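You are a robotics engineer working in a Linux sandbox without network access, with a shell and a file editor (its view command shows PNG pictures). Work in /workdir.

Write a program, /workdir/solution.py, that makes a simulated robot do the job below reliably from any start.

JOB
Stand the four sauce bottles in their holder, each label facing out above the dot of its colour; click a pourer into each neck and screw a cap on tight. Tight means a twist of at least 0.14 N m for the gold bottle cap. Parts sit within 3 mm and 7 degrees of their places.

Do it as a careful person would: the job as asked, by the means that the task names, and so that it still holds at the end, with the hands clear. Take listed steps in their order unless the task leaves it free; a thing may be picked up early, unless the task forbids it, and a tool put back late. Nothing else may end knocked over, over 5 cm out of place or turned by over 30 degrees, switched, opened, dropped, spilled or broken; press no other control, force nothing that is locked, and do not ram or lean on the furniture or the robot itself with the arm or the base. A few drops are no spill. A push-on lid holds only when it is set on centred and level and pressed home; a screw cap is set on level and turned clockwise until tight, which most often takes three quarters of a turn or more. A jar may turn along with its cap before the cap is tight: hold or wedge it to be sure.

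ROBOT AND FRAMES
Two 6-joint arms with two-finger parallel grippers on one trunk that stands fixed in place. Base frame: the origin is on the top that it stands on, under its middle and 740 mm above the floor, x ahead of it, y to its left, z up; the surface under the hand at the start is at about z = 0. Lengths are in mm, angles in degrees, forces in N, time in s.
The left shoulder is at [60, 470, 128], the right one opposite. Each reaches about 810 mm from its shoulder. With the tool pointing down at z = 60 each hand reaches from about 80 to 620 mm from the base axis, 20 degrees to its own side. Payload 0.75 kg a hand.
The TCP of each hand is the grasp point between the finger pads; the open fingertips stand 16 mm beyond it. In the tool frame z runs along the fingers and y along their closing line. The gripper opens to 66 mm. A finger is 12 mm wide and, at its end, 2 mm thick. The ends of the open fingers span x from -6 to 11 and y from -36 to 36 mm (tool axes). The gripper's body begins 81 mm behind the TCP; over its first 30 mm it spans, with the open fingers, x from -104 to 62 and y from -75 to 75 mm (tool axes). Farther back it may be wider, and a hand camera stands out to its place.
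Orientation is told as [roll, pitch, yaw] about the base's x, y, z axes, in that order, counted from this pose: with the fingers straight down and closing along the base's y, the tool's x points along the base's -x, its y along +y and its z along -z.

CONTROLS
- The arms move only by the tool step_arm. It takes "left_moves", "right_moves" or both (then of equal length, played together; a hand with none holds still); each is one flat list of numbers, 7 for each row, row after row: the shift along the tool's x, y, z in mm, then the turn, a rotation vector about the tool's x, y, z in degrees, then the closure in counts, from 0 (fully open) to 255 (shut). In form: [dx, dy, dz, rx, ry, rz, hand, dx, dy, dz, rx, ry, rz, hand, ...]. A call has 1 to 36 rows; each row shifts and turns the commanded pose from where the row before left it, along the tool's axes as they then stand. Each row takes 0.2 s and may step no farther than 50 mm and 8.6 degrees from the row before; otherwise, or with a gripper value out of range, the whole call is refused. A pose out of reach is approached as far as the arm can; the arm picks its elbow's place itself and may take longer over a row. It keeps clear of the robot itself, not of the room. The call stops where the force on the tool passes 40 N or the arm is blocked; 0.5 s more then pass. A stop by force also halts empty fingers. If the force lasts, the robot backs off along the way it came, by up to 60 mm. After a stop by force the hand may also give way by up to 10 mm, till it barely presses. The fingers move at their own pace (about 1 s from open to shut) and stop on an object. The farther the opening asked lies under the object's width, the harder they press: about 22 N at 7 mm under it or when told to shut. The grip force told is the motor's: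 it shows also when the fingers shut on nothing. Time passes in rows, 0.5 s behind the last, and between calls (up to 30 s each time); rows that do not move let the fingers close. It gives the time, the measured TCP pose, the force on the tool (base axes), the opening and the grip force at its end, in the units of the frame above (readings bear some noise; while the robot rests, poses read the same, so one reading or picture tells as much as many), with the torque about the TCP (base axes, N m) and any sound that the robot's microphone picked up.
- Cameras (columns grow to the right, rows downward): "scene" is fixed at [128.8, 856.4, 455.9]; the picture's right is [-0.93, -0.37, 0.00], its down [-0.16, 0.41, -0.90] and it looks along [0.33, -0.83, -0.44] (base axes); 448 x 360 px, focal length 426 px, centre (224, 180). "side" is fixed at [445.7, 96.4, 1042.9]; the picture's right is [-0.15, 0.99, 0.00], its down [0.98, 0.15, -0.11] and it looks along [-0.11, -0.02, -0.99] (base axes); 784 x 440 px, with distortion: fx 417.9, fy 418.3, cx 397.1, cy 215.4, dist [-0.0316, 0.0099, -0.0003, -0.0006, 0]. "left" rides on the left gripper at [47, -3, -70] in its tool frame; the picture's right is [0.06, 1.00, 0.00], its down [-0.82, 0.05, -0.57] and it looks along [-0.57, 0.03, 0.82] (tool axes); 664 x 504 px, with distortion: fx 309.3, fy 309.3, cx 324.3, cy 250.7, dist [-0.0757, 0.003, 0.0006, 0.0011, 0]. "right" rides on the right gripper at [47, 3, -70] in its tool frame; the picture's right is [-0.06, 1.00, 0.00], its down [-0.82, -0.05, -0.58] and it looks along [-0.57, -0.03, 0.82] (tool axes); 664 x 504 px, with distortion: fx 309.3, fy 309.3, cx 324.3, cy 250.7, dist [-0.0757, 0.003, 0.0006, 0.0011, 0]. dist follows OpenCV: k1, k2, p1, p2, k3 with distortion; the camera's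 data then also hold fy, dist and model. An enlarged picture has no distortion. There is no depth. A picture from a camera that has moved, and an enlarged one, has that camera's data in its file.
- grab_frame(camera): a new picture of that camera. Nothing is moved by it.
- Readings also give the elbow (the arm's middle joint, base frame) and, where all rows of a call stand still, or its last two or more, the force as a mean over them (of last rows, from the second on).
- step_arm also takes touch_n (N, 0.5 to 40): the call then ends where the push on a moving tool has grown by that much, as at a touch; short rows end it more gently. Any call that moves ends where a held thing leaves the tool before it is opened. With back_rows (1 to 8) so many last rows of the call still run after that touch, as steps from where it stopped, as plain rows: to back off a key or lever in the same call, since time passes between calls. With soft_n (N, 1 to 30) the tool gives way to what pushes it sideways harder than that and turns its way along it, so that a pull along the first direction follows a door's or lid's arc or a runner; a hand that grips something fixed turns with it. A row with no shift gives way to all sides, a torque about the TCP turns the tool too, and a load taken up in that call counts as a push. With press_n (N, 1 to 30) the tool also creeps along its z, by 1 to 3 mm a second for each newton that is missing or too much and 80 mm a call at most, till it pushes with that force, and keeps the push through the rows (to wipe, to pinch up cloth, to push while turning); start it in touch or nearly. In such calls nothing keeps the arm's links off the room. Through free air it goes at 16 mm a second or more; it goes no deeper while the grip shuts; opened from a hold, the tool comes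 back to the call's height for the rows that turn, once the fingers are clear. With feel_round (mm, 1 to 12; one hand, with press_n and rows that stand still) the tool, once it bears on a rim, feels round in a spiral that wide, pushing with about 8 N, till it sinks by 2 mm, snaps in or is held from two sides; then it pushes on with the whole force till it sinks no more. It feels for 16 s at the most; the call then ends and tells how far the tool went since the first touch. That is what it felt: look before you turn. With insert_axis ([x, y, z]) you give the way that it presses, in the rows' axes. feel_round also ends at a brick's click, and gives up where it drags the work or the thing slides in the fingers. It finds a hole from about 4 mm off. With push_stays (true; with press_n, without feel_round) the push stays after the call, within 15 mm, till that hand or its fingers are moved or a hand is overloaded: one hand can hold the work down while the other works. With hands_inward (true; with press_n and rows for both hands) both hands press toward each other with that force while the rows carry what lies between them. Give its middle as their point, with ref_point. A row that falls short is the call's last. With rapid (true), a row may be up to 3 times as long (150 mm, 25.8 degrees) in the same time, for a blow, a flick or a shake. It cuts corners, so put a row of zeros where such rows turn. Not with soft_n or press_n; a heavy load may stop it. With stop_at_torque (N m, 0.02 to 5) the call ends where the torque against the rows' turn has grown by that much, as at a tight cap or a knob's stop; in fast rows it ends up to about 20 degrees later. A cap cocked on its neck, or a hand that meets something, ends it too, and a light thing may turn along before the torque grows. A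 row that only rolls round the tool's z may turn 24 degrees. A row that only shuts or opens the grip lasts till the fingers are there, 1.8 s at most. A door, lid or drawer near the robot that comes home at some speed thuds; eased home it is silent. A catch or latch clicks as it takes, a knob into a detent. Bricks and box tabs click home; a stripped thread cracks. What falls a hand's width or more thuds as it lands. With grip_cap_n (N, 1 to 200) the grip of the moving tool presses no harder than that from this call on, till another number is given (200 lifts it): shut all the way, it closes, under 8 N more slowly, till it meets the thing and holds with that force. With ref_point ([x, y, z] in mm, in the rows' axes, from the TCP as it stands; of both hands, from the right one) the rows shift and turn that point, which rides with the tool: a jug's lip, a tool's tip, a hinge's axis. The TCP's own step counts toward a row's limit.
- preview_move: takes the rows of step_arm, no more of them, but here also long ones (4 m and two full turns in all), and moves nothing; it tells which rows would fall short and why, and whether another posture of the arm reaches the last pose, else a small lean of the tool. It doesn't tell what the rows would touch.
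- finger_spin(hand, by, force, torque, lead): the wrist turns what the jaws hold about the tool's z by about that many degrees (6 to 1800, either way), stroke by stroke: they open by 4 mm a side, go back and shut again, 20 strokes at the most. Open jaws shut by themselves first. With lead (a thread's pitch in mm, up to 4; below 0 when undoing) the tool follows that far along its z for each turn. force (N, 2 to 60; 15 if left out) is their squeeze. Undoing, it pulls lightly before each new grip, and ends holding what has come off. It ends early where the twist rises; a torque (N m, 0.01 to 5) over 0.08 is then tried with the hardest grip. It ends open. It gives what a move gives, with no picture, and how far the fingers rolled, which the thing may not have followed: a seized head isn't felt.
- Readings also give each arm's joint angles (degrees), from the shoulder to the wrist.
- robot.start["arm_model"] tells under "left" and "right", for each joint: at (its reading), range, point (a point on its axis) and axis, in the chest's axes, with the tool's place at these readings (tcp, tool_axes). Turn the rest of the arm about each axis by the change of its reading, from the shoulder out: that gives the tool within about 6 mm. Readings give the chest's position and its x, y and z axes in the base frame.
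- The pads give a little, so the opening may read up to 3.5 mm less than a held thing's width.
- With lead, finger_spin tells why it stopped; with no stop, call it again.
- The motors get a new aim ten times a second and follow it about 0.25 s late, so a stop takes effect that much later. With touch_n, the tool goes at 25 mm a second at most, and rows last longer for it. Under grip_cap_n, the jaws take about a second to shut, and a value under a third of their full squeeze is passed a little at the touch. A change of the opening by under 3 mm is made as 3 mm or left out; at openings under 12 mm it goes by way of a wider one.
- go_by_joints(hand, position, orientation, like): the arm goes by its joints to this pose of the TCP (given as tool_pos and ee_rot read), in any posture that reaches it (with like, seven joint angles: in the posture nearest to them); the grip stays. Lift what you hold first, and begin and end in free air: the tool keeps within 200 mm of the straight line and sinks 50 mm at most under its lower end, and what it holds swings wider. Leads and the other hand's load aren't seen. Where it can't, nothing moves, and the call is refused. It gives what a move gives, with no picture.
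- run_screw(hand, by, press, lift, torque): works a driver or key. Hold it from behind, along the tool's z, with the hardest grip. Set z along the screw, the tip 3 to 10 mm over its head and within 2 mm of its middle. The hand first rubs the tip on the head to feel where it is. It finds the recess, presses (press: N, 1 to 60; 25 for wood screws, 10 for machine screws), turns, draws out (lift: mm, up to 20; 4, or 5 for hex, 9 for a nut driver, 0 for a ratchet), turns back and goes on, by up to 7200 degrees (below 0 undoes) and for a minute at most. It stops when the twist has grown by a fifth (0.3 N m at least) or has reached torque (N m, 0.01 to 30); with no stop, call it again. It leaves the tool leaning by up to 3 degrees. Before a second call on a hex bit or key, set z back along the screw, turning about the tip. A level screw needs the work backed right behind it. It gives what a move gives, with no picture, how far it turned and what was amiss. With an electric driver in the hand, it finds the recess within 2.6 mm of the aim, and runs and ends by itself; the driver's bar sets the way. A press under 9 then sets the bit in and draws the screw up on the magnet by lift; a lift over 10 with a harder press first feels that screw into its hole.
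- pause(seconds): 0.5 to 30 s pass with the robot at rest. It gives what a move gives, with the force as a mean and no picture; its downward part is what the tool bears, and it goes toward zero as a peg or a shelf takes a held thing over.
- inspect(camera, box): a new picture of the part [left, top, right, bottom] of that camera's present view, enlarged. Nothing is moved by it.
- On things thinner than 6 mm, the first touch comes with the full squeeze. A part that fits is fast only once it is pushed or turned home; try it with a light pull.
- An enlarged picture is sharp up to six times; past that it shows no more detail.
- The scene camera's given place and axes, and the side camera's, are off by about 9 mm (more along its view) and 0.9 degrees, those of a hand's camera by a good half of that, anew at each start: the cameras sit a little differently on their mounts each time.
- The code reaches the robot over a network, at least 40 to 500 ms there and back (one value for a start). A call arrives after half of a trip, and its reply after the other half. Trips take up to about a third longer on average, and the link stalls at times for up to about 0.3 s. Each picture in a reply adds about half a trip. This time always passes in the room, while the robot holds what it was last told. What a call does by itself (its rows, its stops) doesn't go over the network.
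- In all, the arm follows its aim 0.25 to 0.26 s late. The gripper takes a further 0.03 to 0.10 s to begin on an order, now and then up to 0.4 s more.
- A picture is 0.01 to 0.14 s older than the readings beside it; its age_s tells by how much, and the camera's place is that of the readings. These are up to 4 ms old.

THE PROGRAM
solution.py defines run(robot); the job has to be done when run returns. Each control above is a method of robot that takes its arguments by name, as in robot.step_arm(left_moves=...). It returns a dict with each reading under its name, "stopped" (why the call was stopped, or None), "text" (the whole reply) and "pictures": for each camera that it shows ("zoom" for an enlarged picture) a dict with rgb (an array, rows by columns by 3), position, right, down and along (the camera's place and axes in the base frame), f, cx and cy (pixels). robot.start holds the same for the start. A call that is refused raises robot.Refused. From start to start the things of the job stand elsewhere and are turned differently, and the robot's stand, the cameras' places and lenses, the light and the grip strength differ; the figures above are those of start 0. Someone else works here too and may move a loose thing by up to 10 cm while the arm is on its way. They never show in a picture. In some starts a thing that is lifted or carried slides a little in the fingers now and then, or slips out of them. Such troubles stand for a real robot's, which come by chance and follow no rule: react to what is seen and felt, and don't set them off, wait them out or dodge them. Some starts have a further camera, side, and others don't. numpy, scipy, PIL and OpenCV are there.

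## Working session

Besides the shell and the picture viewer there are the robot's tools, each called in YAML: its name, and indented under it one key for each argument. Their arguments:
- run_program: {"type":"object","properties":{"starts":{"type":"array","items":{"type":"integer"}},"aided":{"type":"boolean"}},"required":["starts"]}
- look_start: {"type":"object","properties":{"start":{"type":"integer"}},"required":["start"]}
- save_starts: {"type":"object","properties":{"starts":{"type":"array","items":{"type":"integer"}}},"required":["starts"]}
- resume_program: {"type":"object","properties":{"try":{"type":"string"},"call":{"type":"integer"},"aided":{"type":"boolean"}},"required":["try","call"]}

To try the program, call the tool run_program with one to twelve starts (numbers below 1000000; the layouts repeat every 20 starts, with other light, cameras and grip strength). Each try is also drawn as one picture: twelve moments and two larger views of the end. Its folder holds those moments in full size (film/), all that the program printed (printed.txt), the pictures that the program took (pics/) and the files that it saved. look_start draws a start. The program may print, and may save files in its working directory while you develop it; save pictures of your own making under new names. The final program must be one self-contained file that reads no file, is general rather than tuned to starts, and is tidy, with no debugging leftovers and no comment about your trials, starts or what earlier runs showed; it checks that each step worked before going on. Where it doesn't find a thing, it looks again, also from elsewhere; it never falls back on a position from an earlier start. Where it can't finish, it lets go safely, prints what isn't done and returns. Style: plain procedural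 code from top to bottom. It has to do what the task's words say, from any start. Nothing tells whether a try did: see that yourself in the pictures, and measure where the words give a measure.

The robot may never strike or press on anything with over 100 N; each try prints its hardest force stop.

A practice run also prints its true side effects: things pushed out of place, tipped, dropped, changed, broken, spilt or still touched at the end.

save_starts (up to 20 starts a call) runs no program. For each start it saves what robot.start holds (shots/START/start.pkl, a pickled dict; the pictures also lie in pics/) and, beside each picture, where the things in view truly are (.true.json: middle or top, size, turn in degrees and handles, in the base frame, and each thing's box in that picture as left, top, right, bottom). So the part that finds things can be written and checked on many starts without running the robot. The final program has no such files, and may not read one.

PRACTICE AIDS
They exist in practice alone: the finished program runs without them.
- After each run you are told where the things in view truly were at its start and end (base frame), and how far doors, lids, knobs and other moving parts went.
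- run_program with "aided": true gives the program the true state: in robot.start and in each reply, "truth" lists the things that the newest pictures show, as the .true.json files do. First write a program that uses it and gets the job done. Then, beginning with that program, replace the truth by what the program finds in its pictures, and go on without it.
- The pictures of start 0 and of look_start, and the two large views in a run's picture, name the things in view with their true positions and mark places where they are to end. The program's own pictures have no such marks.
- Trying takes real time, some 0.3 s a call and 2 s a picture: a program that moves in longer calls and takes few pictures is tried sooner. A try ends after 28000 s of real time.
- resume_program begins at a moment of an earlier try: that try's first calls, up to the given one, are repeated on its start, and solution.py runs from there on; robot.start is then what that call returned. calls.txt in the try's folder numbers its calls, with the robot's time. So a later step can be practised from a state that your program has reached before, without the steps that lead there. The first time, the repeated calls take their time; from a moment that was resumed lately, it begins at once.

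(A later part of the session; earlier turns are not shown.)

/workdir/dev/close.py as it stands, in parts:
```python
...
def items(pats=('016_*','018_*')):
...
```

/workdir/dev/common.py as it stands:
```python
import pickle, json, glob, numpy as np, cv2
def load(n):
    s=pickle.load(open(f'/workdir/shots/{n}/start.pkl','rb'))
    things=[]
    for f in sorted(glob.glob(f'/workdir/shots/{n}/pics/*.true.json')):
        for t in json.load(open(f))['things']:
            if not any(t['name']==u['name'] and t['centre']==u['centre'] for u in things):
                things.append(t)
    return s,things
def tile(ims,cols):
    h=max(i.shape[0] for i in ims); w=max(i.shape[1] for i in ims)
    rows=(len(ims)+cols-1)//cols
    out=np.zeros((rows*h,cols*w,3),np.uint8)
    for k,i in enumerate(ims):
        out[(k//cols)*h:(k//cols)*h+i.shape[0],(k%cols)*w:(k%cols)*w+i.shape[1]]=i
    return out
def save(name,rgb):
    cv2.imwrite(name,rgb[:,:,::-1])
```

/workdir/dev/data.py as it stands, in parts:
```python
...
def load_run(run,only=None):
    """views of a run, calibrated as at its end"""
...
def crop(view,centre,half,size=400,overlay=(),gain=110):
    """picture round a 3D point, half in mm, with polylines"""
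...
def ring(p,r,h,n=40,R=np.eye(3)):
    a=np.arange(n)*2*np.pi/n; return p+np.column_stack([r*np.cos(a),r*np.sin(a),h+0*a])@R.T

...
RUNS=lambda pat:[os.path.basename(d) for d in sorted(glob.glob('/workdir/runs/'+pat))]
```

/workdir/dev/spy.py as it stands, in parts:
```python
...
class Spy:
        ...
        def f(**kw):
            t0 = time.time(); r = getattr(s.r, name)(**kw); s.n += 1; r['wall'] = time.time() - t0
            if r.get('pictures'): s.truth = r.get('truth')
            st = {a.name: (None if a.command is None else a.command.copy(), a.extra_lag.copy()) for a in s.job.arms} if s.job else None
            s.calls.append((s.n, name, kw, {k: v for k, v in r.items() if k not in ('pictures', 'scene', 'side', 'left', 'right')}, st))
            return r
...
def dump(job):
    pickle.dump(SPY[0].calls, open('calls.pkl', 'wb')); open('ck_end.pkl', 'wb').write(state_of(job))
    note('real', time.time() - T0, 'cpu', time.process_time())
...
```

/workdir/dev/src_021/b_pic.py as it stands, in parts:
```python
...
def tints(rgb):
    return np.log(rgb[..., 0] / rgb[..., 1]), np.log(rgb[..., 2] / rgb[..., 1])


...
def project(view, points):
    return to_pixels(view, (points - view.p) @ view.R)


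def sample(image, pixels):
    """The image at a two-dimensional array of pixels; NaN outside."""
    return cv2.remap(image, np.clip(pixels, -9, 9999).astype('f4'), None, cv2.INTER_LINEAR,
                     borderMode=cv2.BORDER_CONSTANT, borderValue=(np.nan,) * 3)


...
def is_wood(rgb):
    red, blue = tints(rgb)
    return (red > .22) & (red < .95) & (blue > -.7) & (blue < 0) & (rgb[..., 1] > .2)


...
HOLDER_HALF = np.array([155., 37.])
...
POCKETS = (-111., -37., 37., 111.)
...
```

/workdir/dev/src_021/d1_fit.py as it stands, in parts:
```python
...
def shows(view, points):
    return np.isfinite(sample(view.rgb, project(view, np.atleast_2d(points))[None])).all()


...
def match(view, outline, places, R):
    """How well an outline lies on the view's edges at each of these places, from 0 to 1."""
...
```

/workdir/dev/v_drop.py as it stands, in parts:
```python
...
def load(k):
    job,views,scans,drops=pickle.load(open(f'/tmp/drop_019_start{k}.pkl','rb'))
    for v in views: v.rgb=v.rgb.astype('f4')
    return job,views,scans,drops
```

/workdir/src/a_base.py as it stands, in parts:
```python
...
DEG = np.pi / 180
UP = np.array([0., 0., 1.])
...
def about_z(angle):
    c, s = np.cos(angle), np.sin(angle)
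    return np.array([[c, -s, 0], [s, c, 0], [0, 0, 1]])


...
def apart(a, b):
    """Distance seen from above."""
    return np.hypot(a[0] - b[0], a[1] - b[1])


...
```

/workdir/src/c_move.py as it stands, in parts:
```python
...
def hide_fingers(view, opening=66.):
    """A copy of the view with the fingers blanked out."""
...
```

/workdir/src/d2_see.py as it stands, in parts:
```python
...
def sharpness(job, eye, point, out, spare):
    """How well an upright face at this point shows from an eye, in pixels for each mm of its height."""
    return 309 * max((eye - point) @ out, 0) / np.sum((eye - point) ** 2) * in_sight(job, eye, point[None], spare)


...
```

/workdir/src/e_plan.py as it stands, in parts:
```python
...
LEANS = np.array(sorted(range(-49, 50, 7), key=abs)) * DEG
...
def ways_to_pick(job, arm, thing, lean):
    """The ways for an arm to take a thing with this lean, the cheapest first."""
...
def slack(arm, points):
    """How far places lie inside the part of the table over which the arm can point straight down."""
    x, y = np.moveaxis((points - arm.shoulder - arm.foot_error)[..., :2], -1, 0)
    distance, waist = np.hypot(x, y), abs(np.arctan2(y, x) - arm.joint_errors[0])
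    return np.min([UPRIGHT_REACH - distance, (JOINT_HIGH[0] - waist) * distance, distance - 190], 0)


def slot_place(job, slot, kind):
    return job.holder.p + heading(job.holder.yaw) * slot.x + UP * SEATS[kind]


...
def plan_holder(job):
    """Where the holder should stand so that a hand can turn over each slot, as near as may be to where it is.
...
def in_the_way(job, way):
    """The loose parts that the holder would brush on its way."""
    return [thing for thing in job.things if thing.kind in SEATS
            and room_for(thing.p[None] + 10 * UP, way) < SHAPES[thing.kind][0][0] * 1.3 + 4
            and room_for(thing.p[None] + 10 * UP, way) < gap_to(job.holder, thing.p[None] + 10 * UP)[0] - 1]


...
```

View /workdir/view/dots.png

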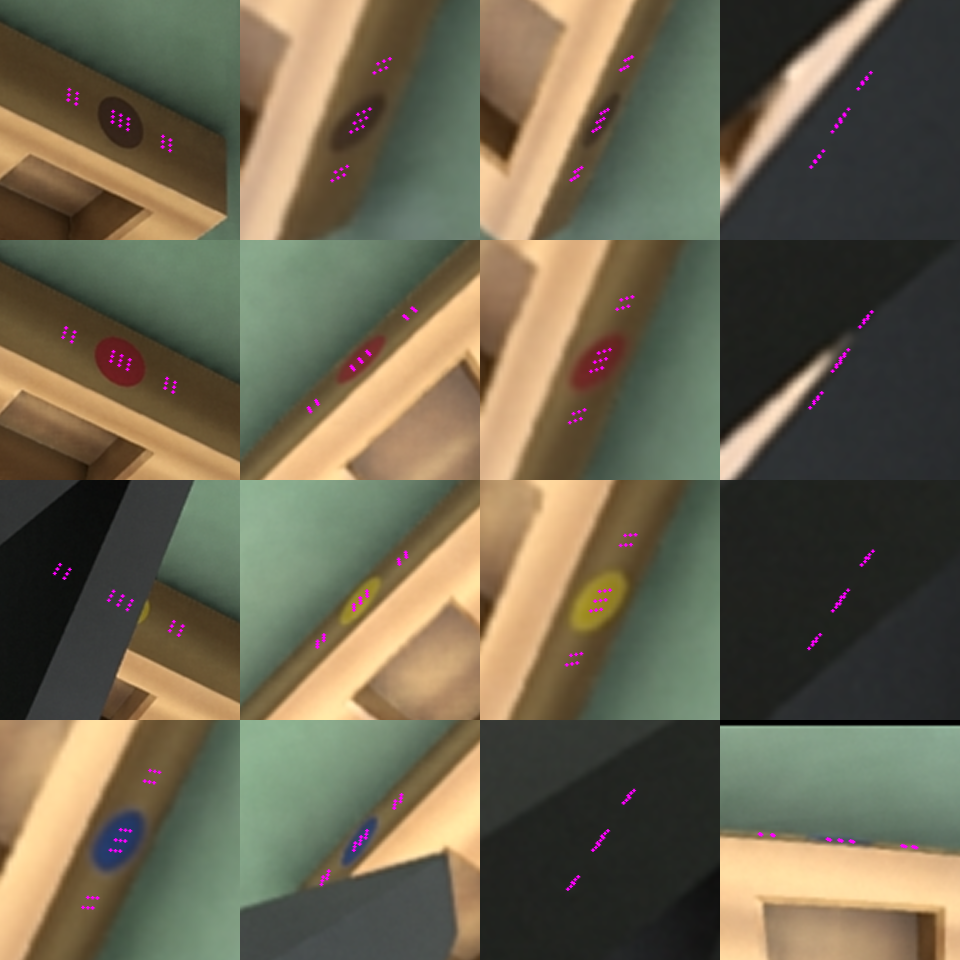

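```bash
cd /workdir && cat > /tmp/dots2.py <<'EOF'
exec(open('/workdir/dev/data.py').read())
rows=[]
for run in RUNS('02[124]_*')+RUNS('018_*'):
    try:
        say=open(f'/workdir/runs/{run}/say.txt').read()
        m=re.search(r'(\d+) dots (\S+) \[(.*)\]',say); n=int(m[1]); yaw=float(m[2])*DEG
        s=re.search(r'survey \[(.*?)\]',say); p=np.array(s[1].split(),float)
        job,views=load_run(run,only=range(n+1))
    except Exception as e:
        print(run,e); continue
    views=[hide_fingers(v) for v in views]
    first=pickle.load(open(sorted(glob.glob(f'/workdir/runs/{run}/ck_[0-9]*.pkl'),key=lambda f:int(f.split('_')[-1][:-4]))[0],'rb'))
    R=about_z(yaw)
    patch = np.array(list(product((-3, 0, 3, -20, -17, 17, 20), (0,), (-2, 0, 2)))) @ R.T
    for side in (-1,1):
      for k in range(4):
        dot=p+R@[-side*POCKETS[k],side*HOLDER_HALF[1],16]
        for v in views:
            q=sharpness(first,v.p,dot,R[:,1]*side,first.holder)*v.f[0]/309*shows(v,dot+patch)
            if q>.08:
                c=np.log(sample(v.rgb,project(v,dot+patch)[None])[0]); d=np.median(c[:9],0)-np.median(c[9:],0)
                w=np.exp(c[9:])
                rows.append((run,side,k,v.n,q,*(d[::2]-d[1]),d[1],is_wood(w).mean(),*[np.median(t) for t in tints(w)],np.median(w[:,1])))
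pickle.dump(rows,open('/tmp/dotrows.pkl','wb'))
EOF
time python3 /tmp/dots2.py; cat > /tmp/dots3.py <<'EOF'
import pickle,numpy as np
np.set_printoptions(precision=2,suppress=True,linewidth=200)
rows=pickle.load(open('/tmp/dotrows.pkl','rb'))
A=np.array([r[1:] for r in rows])
for side in (-1,1):
  for k in range(4):
    for lo,hi in ((.08,.12),(.12,.2),(.2,.5),(.5,9)):
        B=A[(A[:,0]==side)&(A[:,1]==k)&(A[:,3]>lo)&(A[:,3]<=hi)]
        if len(B) and (side<0 or k==0): print(side,k,lo,len(B),'red',np.percentile(B[:,4],[0,5,50,95,100]),'blue',np.percentile(B[:,5],[0,5,50,95,100]),'g',np.percentile(B[:,6],[0,5,50,95,100]),'wood',np.percentile(B[:,7],[0,5,20]))
B=A[A[:,3]>.12]; print([np.percentile(B[:,j],[0,1,5,50,95,99,100]) for j in (8,9,10)])
EOF
python3 /tmp/dots3.py
```

```text
-1 0 0.08 20 red [-0.03 -0.02 -0.    0.03  0.03] blue [0.01 0.01 0.04 0.08 0.08] g [-0.43 -0.39 -0.23 -0.13 -0.11] wood [1. 1. 1.]
-1 0 0.12 26 red [-0.03 -0.01  0.01  0.05  0.06] blue [0.04 0.05 0.08 0.11 0.11] g [-0.55 -0.38 -0.31 -0.21 -0.17] wood [1. 1. 1.]
-1 0 0.2 91 red [-0.03 -0.01  0.04  0.1   0.12] blue [0.08 0.09 0.16 0.21 0.23] g [-0.55 -0.53 -0.42 -0.31 -0.25] wood [1. 1. 1.]
-1 0 0.5 3 red [-0.   -0.    0.01  0.05  0.06] blue [0.18 0.18 0.18 0.19 0.19] g [-0.42 -0.41 -0.35 -0.29 -0.29] wood [1. 1. 1.]
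-1 1 0.08 14 red [0.15 0.17 0.24 0.34 0.39] blue [0.05 0.06 0.08 0.14 0.15] g [-0.43 -0.35 -0.23 -0.13 -0.08] wood [1. 1. 1.]
-1 1 0.12 35 red [0.22 0.24 0.36 0.52 0.64] blue [0.07 0.09 0.14 0.25 0.25] g [-0.62 -0.45 -0.32 -0.23 -0.21] wood [1. 1. 1.]
-1 1 0.2 126 red [0.4  0.55 0.75 0.93 1.  ] blue [0.19 0.25 0.39 0.54 0.6 ] g [-0.8  -0.75 -0.58 -0.42 -0.31] wood [1. 1. 1.]
-1 1 0.5 12 red [0.64 0.67 0.85 0.97 1.02] blue [0.33 0.36 0.48 0.53 0.54] g [-0.81 -0.78 -0.67 -0.47 -0.47] wood [1. 1. 1.]
-1 2 0.08 12 red [-0.04 -0.03 -0.02 -0.   -0.  ] blue [-0.3  -0.29 -0.24 -0.08 -0.05] g [-0.01  0.02  0.14  0.28  0.28] wood [0.   0.41 1.  ]
-1 2 0.12 36 red [-0.13 -0.07 -0.02  0.02  0.04] blue [-0.5  -0.49 -0.34 -0.23 -0.22] g [0.06 0.07 0.25 0.32 0.34] wood [1. 1. 1.]
-1 2 0.2 129 red [-0.23 -0.09 -0.05 -0.03 -0.01] blue [-1.03 -0.95 -0.77 -0.5  -0.35] g [0.24 0.28 0.36 0.42 0.54] wood [1. 1. 1.]
-1 2 0.5 9 red [-0.09 -0.09 -0.07 -0.05 -0.05] blue [-1.1  -1.08 -0.92 -0.82 -0.82] g [0.33 0.34 0.36 0.42 0.43] wood [1. 1. 1.]
-1 3 0.08 22 red [-0.21 -0.18 -0.14 -0.07 -0.06] blue [0.14 0.22 0.38 0.48 0.51] g [-0.34 -0.32 -0.25 -0.1  -0.04] wood [0.   0.84 1.  ]
-1 3 0.12 31 red [-0.37 -0.33 -0.26 -0.15 -0.09] blue [0.32 0.48 0.6  0.74 0.76] g [-0.45 -0.44 -0.35 -0.24 -0.17] wood [1. 1. 1.]
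-1 3 0.2 86 red [-0.69 -0.64 -0.53 -0.27 -0.1 ] blue [0.38 0.61 0.9  1.02 1.07] g [-0.51 -0.47 -0.41 -0.31 -0.08] wood [1. 1. 1.]
-1 3 0.5 4 red [-0.59 -0.59 -0.59 -0.49 -0.47] blue [0.84 0.85 0.94 0.98 0.99] g [-0.44 -0.43 -0.42 -0.37 -0.37] wood [1. 1. 1.]
1 0 0.08 27 red [-0.02 -0.02 -0.    0.01  0.02] blue [-0.05 -0.03  0.    0.02  0.03] g [-0.12 -0.09 -0.02  0.02  0.03] wood [1. 1. 1.]
1 0 0.12 36 red [-0.02 -0.01  0.    0.01  0.02] blue [-0.04 -0.02  0.    0.02  0.02] g [-0.05 -0.05 -0.01  0.03  0.04] wood [1. 1. 1.]
1 0 0.2 100 red [-0.02 -0.01  0.    0.01  0.02] blue [-0.03 -0.02 -0.    0.02  0.03] g [-0.05 -0.03 -0.01  0.02  0.03] wood [1. 1. 1.]
1 0 0.5 6 red [-0.01 -0.01  0.    0.01  0.01] blue [-0.04 -0.03 -0.    0.01  0.01] g [-0.01 -0.01  0.    0.02  0.03] wood [1. 1. 1.]
[array([0.25, 0.28, 0.31, 0.37, 0.42, 0.44, 0.47]), array([-0.38, -0.35, -0.33, -0.26, -0.18, -0.16, -0.13]), array([0.36, 0.4 , 0.45, 0.57, 0.82, 1.01, 1.14])]
real	1m24.642s
user	1m18.311s
sys	0m4.853s
```

```bash
cd /workdir && grep -n -E "TROUBLE|stock|survey|PICK holder|BACK|  cap |done" runs/024_start81/say.txt | cut -c1-200 | head -50; echo; grep -n -E "TROUBLE|BACK|  cap |PICK full" runs/024_start76/say.txt | cut -c1-200;  echo; grep -n -E "TROUBLE|BACK|survey|PICK (full )?holder|stock" runs/024_start75/say.txt | cut -c1-200
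```

```text
1:45 survey [432.53  87.84   0.  ] 119.25 shift [8.53 0.84 0.  ]
2:45 stock h(433,88) l(558,122) w(989,0) w(0,918) w(0,-830) b(307,454) b(427,349) b(399,-310) b(211,48) p(280,391) p(185,161) p(294,70) c(200,-129) c(196,-234) c(439,-167) p(207,103) c(346,-133)
4:47 == done [0 0 0 0] clock 97.70
5:47 PICK holder left [432.53  87.84   0.  ] lean 0 cost 6
7:51 TROUBLE a holder is not where it was None None
8:51 == done [0 0 0 0] clock 110.90
9:77 stock h(386,21) l(558,122) w(989,0) w(0,918) w(0,-830) b(308,454) b(398,-310) b(427,350) b(211,48) p(280,391) p(185,161) p(294,70) c(439,-167) c(196,-234) c(200,-129) p(207,103) c(346,-133)
10:77 TROUBLE no way was found to fetch a pourer 0.97 [51 0.76]
11:77 == done [0 0 0 0] clock 146.10
12:103 stock h(387,21) l(558,122) w(989,0) w(0,918) w(0,-830) b(307,454) b(399,-310) b(426,350) b(211,48) p(279,391) p(185,162) p(294,70) c(439,-167) c(196,-234) c(200,-129) p(207,103) c(346,-133)
13:103 TROUBLE no way was found to fetch a pourer 0.98 [51 0.76]
14:103 == done [0 0 0 0] clock 195.80
15:129 stock h(386,21) l(558,122) w(989,0) w(0,918) w(0,-830) b(307,454) b(399,-310) b(427,350) b(211,48) p(279,391) p(185,161) p(294,70) c(200,-129) c(196,-234) c(439,-167) p(207,102) c(346,-133)
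33:166 == done [0 0 0 1] clock 320.80
47:189 == done [1 0 0 1] clock 369.70
56:204 == done [1 0 0 1] clock 401.00
70:227 == done [1 0 1 1] clock 442.60
79:241 == done [1 0 1 1] clock 472.80
95:266 == done [1 1 1 1] clock 532.90
108:288 == done [1 1 2 1] clock 579.70
121:305 == done [1 1 2 2] clock 617.00
130:325 == done [1 1 2 2] clock 666.10
143:342 == done [2 1 2 2] clock 700.60
152:357 == done [2 1 2 2] clock 739.10
165:376 == done [2 2 2 2] clock 777.90
194:424 == done [3 2 2 2] clock 885.80
206:450 TROUBLE a cap is not where it was 0.25 [9 0.14]
207:450 == done [3 2 2 2] clock 938.60
208:478 stock h(387,21) l(558,122) w(989,0) w(0,918) w(0,-830) b(404,-10) b(369,54) b(335,120) b(438,-76) p(370,54) p(335,120) p(438,-77) c(404,-9) c(439,-76) p(404,-11) c(439,-167) c(346,-133)

93:199 TROUBLE a pourer is not where it was None None
293:535 PICK full holder left [286.73  -3.65  -0.  ] lean 0 cost 14
300:554   cap [[-0.52  0.69 -0.  ] 0.68]
301:554   cap [[ 0.79  0.51 -0.  ] 0.98]
302:554   cap [[-11.95   2.39   0.  ] 0.84]
303:554   cap None
304:554 TROUBLE a bottle leans in its pocket None None
306:554 PICK full holder left [241.62 -11.06  -0.13] lean 7 cost 17
313:573   cap [[-1.33  0.57 -0.  ] 0.61]
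314:573   cap [[ 0.23  0.3  -0.  ] 0.98]
315:573   cap [[-12.34   1.9    0.  ] 0.83]
316:573   cap None
317:573 TROUBLE a bottle leans in its pocket None None
319:573 PICK full holder left [237.04 -12.53  -0.1 ] lean 7 cost 17
326:592   cap [[-1.41  0.98 -0.  ] 0.65]
327:592   cap [[ 0.12  0.66 -0.  ] 0.97]
328:592   cap [[-13.02   2.22   0.  ] 0.82]
329:592   cap None
330:592 TROUBLE a bottle leans in its pocket None None

1:45 survey [431.09 -30.51   0.  ] 93.25 shift [4.09 2.49 0.  ]
2:45 stock h(431,-31) l(552,17) w(977,0) w(0,918) w(0,-875) b(355,315) b(224,1) b(286,172) c(511,-3) p(299,64) b(188,-164) p(457,277) p(540,281) p(590,401) c(522,-312) c(286,-322) c(340,-186)
5:51 PICK holder right [431.09 -30.51   0.  ] lean 0 cost 6
7:56 TROUBLE a holder is not where it was 1.00 None
9:83 stock h(380,46) l(552,17) w(977,0) w(0,918) w(0,-875) b(224,1) b(356,315) b(285,172) p(299,64) c(510,-0) b(187,-164) p(540,280) p(456,276) p(590,402) c(522,-312) c(286,-322) c(340,-186)
10:83 PICK holder left [379.55  45.68  -0.  ] lean 0 cost 5
```

```bash
cd /workdir && sed -n '194,215p' runs/024_start81/say.txt | cut -c1-250; sed -n '290,305p' runs/024_start76/say.txt | cut -c1-250; cat > /tmp/c76.py <<'EOF'
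exec(open('/workdir/dev/data.py').read())
job,views=load_run('024_start76',only=[554])
v=views[0]; h=pickle.load(open('/workdir/runs/024_start76/ck_553.pkl','rb')) if os.path.exists('/workdir/runs/024_start76/ck_553.pkl') else job
ov=[]
for s in h.slots:
    ov.append((ring(slot_place(h,s,'cap'),15.7,32),(255,0,255)))
for t in v.truth:
    if t.kind=='cap': print(t.p,t.tilt); 
    if t.kind=='bottle': print('b',t.p,t.tilt)
im=crop(v,h.holder.p+100*UP,220,900,ov)
save('/workdir/view/a.png',im)
print([slot_place(h,s,'cap') for s in h.slots])
EOF
python3 /tmp/c76.py
```

```text
424 == done [3 2 2 2] clock 885.80
424 PICK cap right [ 200.38 -127.58   -0.  ] lean 0 cost 3
426   locate cap [ 200.15 -127.78   -0.  ] 0.93 err [ 0.6  1.4 -0. ] tilt 0
428   locate cap [ 200.21 -127.28   -0.34] 0.88 err [ 0.7  1.9 -0.3] tilt 0
432   trim [-0.17  0.78 -1.8 ] 3
433   closed 31.70 31.30
436   in hand [-0.29 -0.01 30.63] lean 1.3 0.87 w 31.70 at [380.94 -24.66 147.7 ] err [-0.6  0.5  1.7] tilt 1
436   locate pourer [402.82 -10.53 105.16] 0.92 err [-0.7  0.6  0.2] tilt 0
439   in hand [-0.3  -0.03 30.61] lean 5.4 0.83 w 31.70 at [404.44  -8.65 123.72] err [-0.1  1.5  1.7] tilt 5
444   trim [-0.43  0.54 -1.09] 5
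446   step {'stop_at_torque': 0.25} roll 152 foot [403.65  -9.22 103.36] tq 0.03 w 31.90 
446   let go at [403.65  -9.22 103.36] [11.80 16.30 15.30]
450 TROUBLE a cap is not where it was 0.25 [9 0.14]
450 == done [3 2 2 2] clock 938.60
478 stock h(387,21) l(558,122) w(989,0) w(0,918) w(0,-830) b(404,-10) b(369,54) b(335,120) b(438,-76) p(370,54) p(335,120) p(438,-77) c(404,-9) c(439,-76) p(404,-11) c(439,-167) c(346,-133)
478 Traceback (most recent call last):
  File "solution.py", line 2131, in run
    plain_run(spy)
    ~~~~~~~~~^^^^^
  File "solution.py", line 1989, in run
    persist(job, advance, kind, slots)
    ~~~~~~~^^^^^^^^^^^^^^^^^^^^^^^^^^^
531   let go at [194.58  59.37 100.78] [1.90 -4.60 2.40]
535   locate cap [195.2   58.69  99.31] 0.86 err [ 0.6  1.3 -0.7] tilt 0
535 == done [3 3 3 3] clock 1119.90
535 PICK full holder left [286.73  -3.65  -0.  ] lean 0 cost 14
538   locate full holder [286.54  -3.92   0.07] 0.86 
540   locate full holder [286.45  -4.06  -0.03] 0.86 
541   trim [-0.38 -0.3  -2.01] 0
542   closed 42.80 33.10
548   let go at [241.48 -11.81  -0.2 ] [-11.70 18.90 -3.00]
552   locate full holder [241.62 -11.06  -0.13] 0.86 
554   cap [[-0.52  0.69 -0.  ] 0.68]
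554   cap [[ 0.79  0.51 -0.  ] 0.98]
554   cap [[-11.95   2.39   0.  ] 0.84]
554   cap None
554 TROUBLE a bottle leans in its pocket None None
554 == done [3 3 3 3] clock 1154.70
b [132.56   9.41  10.  ] 0
b [204.56  -4.59  10.  ] 0
b [277.56 -17.59  10.  ] 0
b [349.56 -31.59  10.  ] 0
[277.56 -17.59 100.  ] 0
[349.56 -31.59 100.  ] 0
[204.56  -4.59 100.  ] 0
[132.56   9.41 100.  ] 0
[array([132.46,   9.06,  99.87]), array([205.23,  -4.36,  99.87]), array([278.  , -17.77,  99.87]), array([350.78, -31.19,  99.87])]
```

View /workdir/view/a.png

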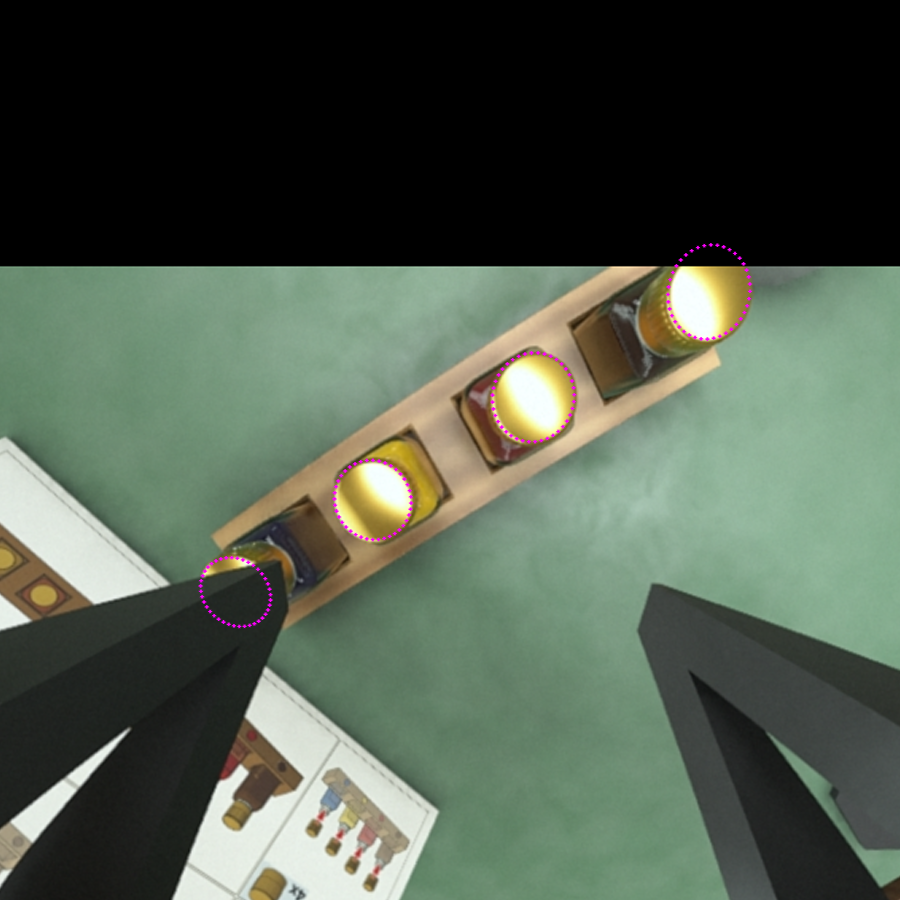

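```bash
cd /workdir && cat > /tmp/c81.py <<'EOF'
exec(open('/workdir/dev/data.py').read())
job,views=load_run('024_start81',only=[436,439,450])
ims=[]
for v in views:
    print(v.n,[(t.kind,t.p,t.tilt) for t in v.truth if apart(t.p,[403,-10])<30])
    ims.append(crop(v,np.array([403.6,-9.2,125]),60,450,[(ring(np.array([403.65,-9.22,103.36]),15.7,32),(255,0,255))]))
save('/workdir/view/a.png',tile(ims,3))
C=pickle.load(open('/workdir/runs/024_start81/calls.pkl','rb'))
for c in C:
    if 444<=c[0]<=450: print(c[0],c[1],{k:v for k,v in c[3].items() if k in('right_tool_pos','right_ee_rot','right_force','stopped') or 'reach' in k})
print([slack(a,np.array([403.6,-9.2,100])) for a in job.arms])
EOF
python3 /tmp/c81.py
```

```text
436 [('bottle', array([403.53, -11.16,  10.  ]), 0), ('pourer', array([403.53, -11.16, 105.  ]), 0), ('cap', array([381.53, -25.16, 146.  ]), 1)]
439 [('bottle', array([403.53, -11.16,  10.  ]), 0), ('pourer', array([403.53, -11.16, 105.  ]), 0), ('cap', array([404.53, -10.16, 122.  ]), 5)]
450 [('bottle', array([399.53, -16.16,   9.  ]), 9), ('pourer', array([394.53, -23.16, 105.  ]), 9), ('cap', array([394.53, -24.16, 106.  ]), 9)]
444 step_arm {'stopped': None, 'right_tool_pos': [397.2, -18.7, 151.2], 'right_ee_rot': [-0.4, 2.8, -146.5], 'right_force': [-8.6, -10.1, -7.0]}
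445 step_arm {'stopped': None, 'right_tool_pos': [398.5, -16.9, 139.1], 'right_ee_rot': [-0.4, 2.1, -146.8], 'right_force': [-14.4, -19.9, -1.9]}
446 step_arm {'stopped': None, 'right_tool_pos': [397.7, -16.6, 133.4], 'right_ee_rot': [1.2, 1.7, -98.2], 'right_force': [11.8, 16.3, 15.3]}
447 step_arm {'stopped': None, 'right_tool_pos': [396.3, -18.4, 171.1], 'right_ee_rot': [1.3, 1.9, -98.8], 'right_force': [-4.3, -6.1, -0.4]}
448 step_arm {'stopped': None, 'right_tool_pos': [395.3, -19.2, 166.7], 'right_ee_rot': [1.2, -0.9, -6.0], 'right_force': [-4.7, -5.5, -0.8], 'right hand out of reach, approached as far as the arm can': 'row 5 (row 5: the arm is stretched; short by 3.0 mm and 19.0 degrees)'}
449 go_by_joints {'stopped': None, 'right_tool_pos': [372.4, -37.3, 119.2], 'right_ee_rot': [-8.2, 5.5, -5.6], 'right_force': [7.8, 15.7, 16.7]}
450 grab_frame {'stopped': None}
[np.float64(-38.8870605729893), np.float64(-24.07844338493669)]
```

View /workdir/view/a.png

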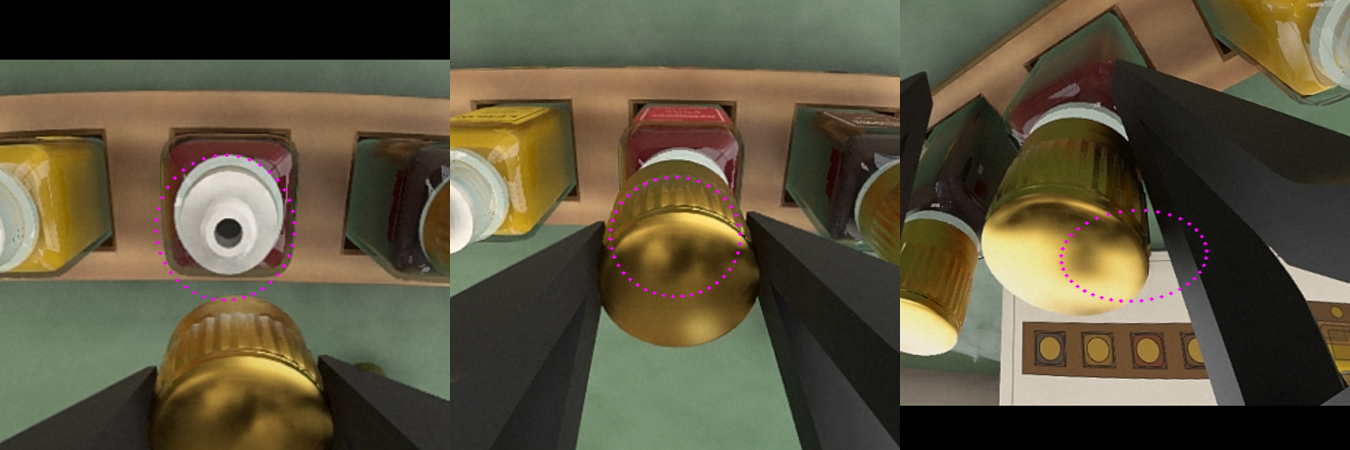

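```bash
cd /workdir && ls runs/024_start81/ck_*.pkl | head -5; cat > /tmp/p81.py <<'EOF'
exec(open('/workdir/dev/data.py').read())
import time
job=pickle.load(open('/workdir/runs/024_start81/ck_77.pkl','rb')) if os.path.exists('/workdir/runs/024_start81/ck_77.pkl') else pickle.load(open('/workdir/runs/024_start81/ck_76.pkl','rb'))
print(job.holder.p,job.holder.yaw/DEG,[ (round(float(max(slack(a,slot_place(job,s,'cap')) for a in job.arms)))) for s in job.slots])
t=time.time(); st=plan_holder(job); print(time.time()-t, st[-1].p,st[-1].yaw/DEG)
W=in_the_way(job,st); print([(t.kind,t.p) for t in W])
for th in W:
    for a in job.arms:
        print(a.name,'free',[(round(l/DEG),len(ways_to_pick(job,a,th,l))) for l in LEANS[:5]])
job.things=job.things+st
for th in W:
    for a in job.arms:
        print(a.name,'with stations',[(round(l/DEG),len(ways_to_pick(job,a,th,l))) for l in LEANS[:5]])
EOF
python3 /tmp/p81.py
```

```text
runs/024_start81/ck_102.pkl
runs/024_start81/ck_165.pkl
runs/024_start81/ck_188.pkl
runs/024_start81/ck_204.pkl
runs/024_start81/ck_226.pkl
[386.34  21.08  -0.  ] 117.72300298992181 [6, -22, 32, 105]
3.1888110637664795 [351.34  -8.92   0.  ] 117.72300298992181
[('pourer', array([294.24,  70.1 ,  -0.  ]))]
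left free [(0, 10), (-7, 10), (7, 9), (-14, 8), (14, 8)]
right free [(0, 0), (-7, 4), (7, 3), (-14, 1), (14, 3)]
left with stations [(0, 0), (-7, 0), (7, 0), (-14, 0), (14, 0)]
right with stations [(0, 0), (-7, 0), (7, 0), (-14, 0), (14, 0)]
```

```bash
cd /workdir && cat > /tmp/mv.py <<'EOF'
import glob,re
for f in sorted(glob.glob('/workdir/runs/0[12]*_start*/say.txt')):
    L=open(f).read().split('\n'); out=[]; done='-'
    for l in L:
        m=re.search(r'== done (\[.*?\])',l)
        if m: done=m[1].replace(' ','')
        if 'TROUBLE' in l and 'not where' in l: out.append(l.split()[0]+':'+l.split()[3]+done)
    if out and f.split('/')[3][:3]>='016': print(f.split('/')[3],*out[:3])
EOF
python3 /tmp/mv.py
```

```text
016_start1 51:holder[0000]
016_start16 50:holder[0000] 187:holder[1010] 229:holder[1010]
016_start17 304:pourer[2122] 354:bottle[2122] 395:bottle[2122]
016_start2 84:bottle[0000]
016_start4 85:holder[0000] 425:cap[3222]
016_start6 491:pourer[3332] 534:pourer[3332] 577:pourer[3332]
018_start10 238:pourer[2221]
018_start11 326:pourer[2221] 355:pourer[2221] 383:pourer[2221]
018_start12 285:pourer[2122]
018_start14 416:pourer[3322] 501:cap[3332]
018_start15 124:bottle[0100] 152:bottle[0100] 182:bottle[0100]
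018_start18 427:cap[3322]
018_start24 254:pourer[1121] 354:pourer[2122] 383:pourer[2122]
018_start26 206:pourer[1111]
018_start36 200:bottle[0110] 230:bottle[0110] 286:pourer[0110]
020_start16 451:fallen[0000]
021_start11 310:pourer[2221]
021_start15 522:cap[3233]
021_start42 227:pourer[2111]
021_start47 206:pourer[1111]
022_start45 474:cap[3332]
022_start55 263:pourer[2211]
022_start61 271:pourer[1222]
022_start82 209:pourer[1111]
024_start44 221:pourer[1121]
024_start75 56:holder[0000]
024_start76 199:pourer[1111]
024_start81 51:holder[0000] 450:cap[3222]
024_start97 498:cap[3332]
```

```bash
cd /workdir && cat > /tmp/tint.py <<'EOF'
import glob,re,numpy as np
from itertools import permutations
np.set_printoptions(precision=2,suppress=True,linewidth=200)
S=np.array([[.45, -.05], [1.1, .15], [.35, -1.35], [.15, .5]]); out=[]; per=[[] for _ in range(4)]
for f in sorted(glob.glob('/workdir/runs/0[12]*_start*/say.txt')):
    if f.split('/')[3][:3]<'016': continue
    T=[]
    for l in open(f):
        if 'PICK bottle' in l and len(T)>=4: break
        m=re.match(r'\d+ label \[.*?\] \[.*?\] \[(.*?)\]',l)
        if m: T.append(np.array(m[1].split(),float))
    if len(T)<4: continue
    T=np.array(T[:4]); c=sorted((np.linalg.norm(T-S[list(o)],axis=1).sum(),o) for o in permutations(range(4)))
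    out.append((c[1][0]-c[0][0],f.split('/')[3],T[np.argsort(c[0][1])].ravel()))
    for t,o in zip(T,c[0][1]): per[o].append(t)
for o in sorted(out,key=lambda o:o[0])[:6]: print('%.2f'%o[0],*o[1:])
print(len(out))
for p in per: print(np.percentile(p,[0,5,50,95,100],axis=0).T.ravel())
EOF
python3 /tmp/tint.py
```

```text
0.02 016_start2 [ 0.49 -0.12  1.38  0.22  1.44  0.22 -0.14  0.57]
0.64 022_start62 [ 0.34  0.04  1.11  0.19  0.37 -1.36  0.27  0.37]
0.80 016_start7 [ 0.42  0.01  1.21  0.23  0.24 -1.31  0.37  0.47]
0.81 024_start102 [ 0.32  0.09  1.14  0.23  0.35 -1.32 -0.13  0.56]
0.85 022_start54 [ 0.57 -0.18  1.03  0.16  0.34 -1.38  0.2   0.3 ]
0.85 022_start82 [ 0.34  0.08  1.14  0.24  0.33 -1.55 -0.13  0.57]
60
[ 0.32  0.36  0.51  0.61  0.62 -0.23 -0.2  -0.11  0.07  0.09]
[1.03 1.06 1.3  1.45 1.51 0.13 0.15 0.21 0.28 0.31]
[ 0.2   0.3   0.35  0.4   1.44 -1.55 -1.51 -1.4  -1.23  0.22]
[-0.33 -0.31 -0.19  0.26  0.37  0.3   0.38  0.68  0.77  0.79]
```

```bash
cd /workdir && cat > /tmp/tint2.py <<'EOF'
import glob,re,numpy as np
np.set_printoptions(precision=2,suppress=True,linewidth=200)
S=np.array([[.45, -.05], [1.1, .15], [.35, -1.35], [.15, .5]]); out=[]
for f in sorted(glob.glob('/workdir/runs/0[12]*_start*/say.txt')):
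    if f.split('/')[3][:3]<'016': continue
    for l in open(f):
        m=re.match(r'(\d+) label \[(.*?)\] \[.*?\] \[(.*?)\]',l)
        if m:
            t=np.array(m[3].split(),float); d=np.linalg.norm(t-S,axis=1); s=np.sort(d)
            out.append((s[1]-s[0],s[0],d.argmin(),f.split('/')[3],m[1],float(m[2].split()[2]),t))
print(len(out))
for o in sorted(out,key=lambda o:o[0])[:10]: print('%.2f %.2f'%o[:2],*o[2:])
print()
for o in sorted(out,key=lambda o:-o[1])[:5]: print('%.2f %.2f'%o[:2],*o[2:])
for k in range(4): print(k,np.percentile([o[6] for o in out if o[2]==k],[0,5,50,95,100],axis=0).T.ravel())
EOF
python3 /tmp/tint2.py
```

```text
478
0.18 0.57 2 022_start46 104 10.61 [ 0.28 -0.78]
0.22 0.21 3 022_start54 76 0.0 [0.2 0.3]
0.25 0.19 0 024_start102 80 -0.0 [0.32 0.09]
0.28 0.18 3 022_start62 76 -0.0 [0.27 0.37]
0.29 0.17 0 022_start82 82 0.0 [0.34 0.08]
0.30 0.22 3 016_start7 62 -0.0 [0.37 0.47]
0.32 0.16 3 024_start97 76 0.0 [0.25 0.38]
0.32 0.24 0 018_start26 122 9.72 [ 0.65 -0.19]
0.32 0.19 0 021_start41 148 8.71 [0.6  0.06]
0.33 0.22 3 021_start47 64 -0.0 [0.37 0.49]

0.18 0.57 2 022_start46 104 10.61 [ 0.28 -0.78]
0.60 0.56 3 018_start14 134 9.78 [-0.3   0.83]
0.59 0.54 3 022_start82 131 9.75 [-0.3  0.8]
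0.59 0.54 3 018_start10 61 -0.0 [-0.31  0.78]
0.57 0.53 3 016_start4 62 -0.0 [-0.33  0.73]
0 [ 0.32  0.41  0.52  0.61  0.65 -0.23 -0.2  -0.13  0.04  0.09]
1 [0.97 1.06 1.32 1.49 1.55 0.1  0.15 0.21 0.28 0.31]
2 [ 0.2   0.3   0.36  0.4   0.42 -1.57 -1.51 -1.39 -1.23 -0.78]
3 [-0.33 -0.3  -0.2   0.25  0.37  0.3   0.41  0.69  0.78  0.83]
```

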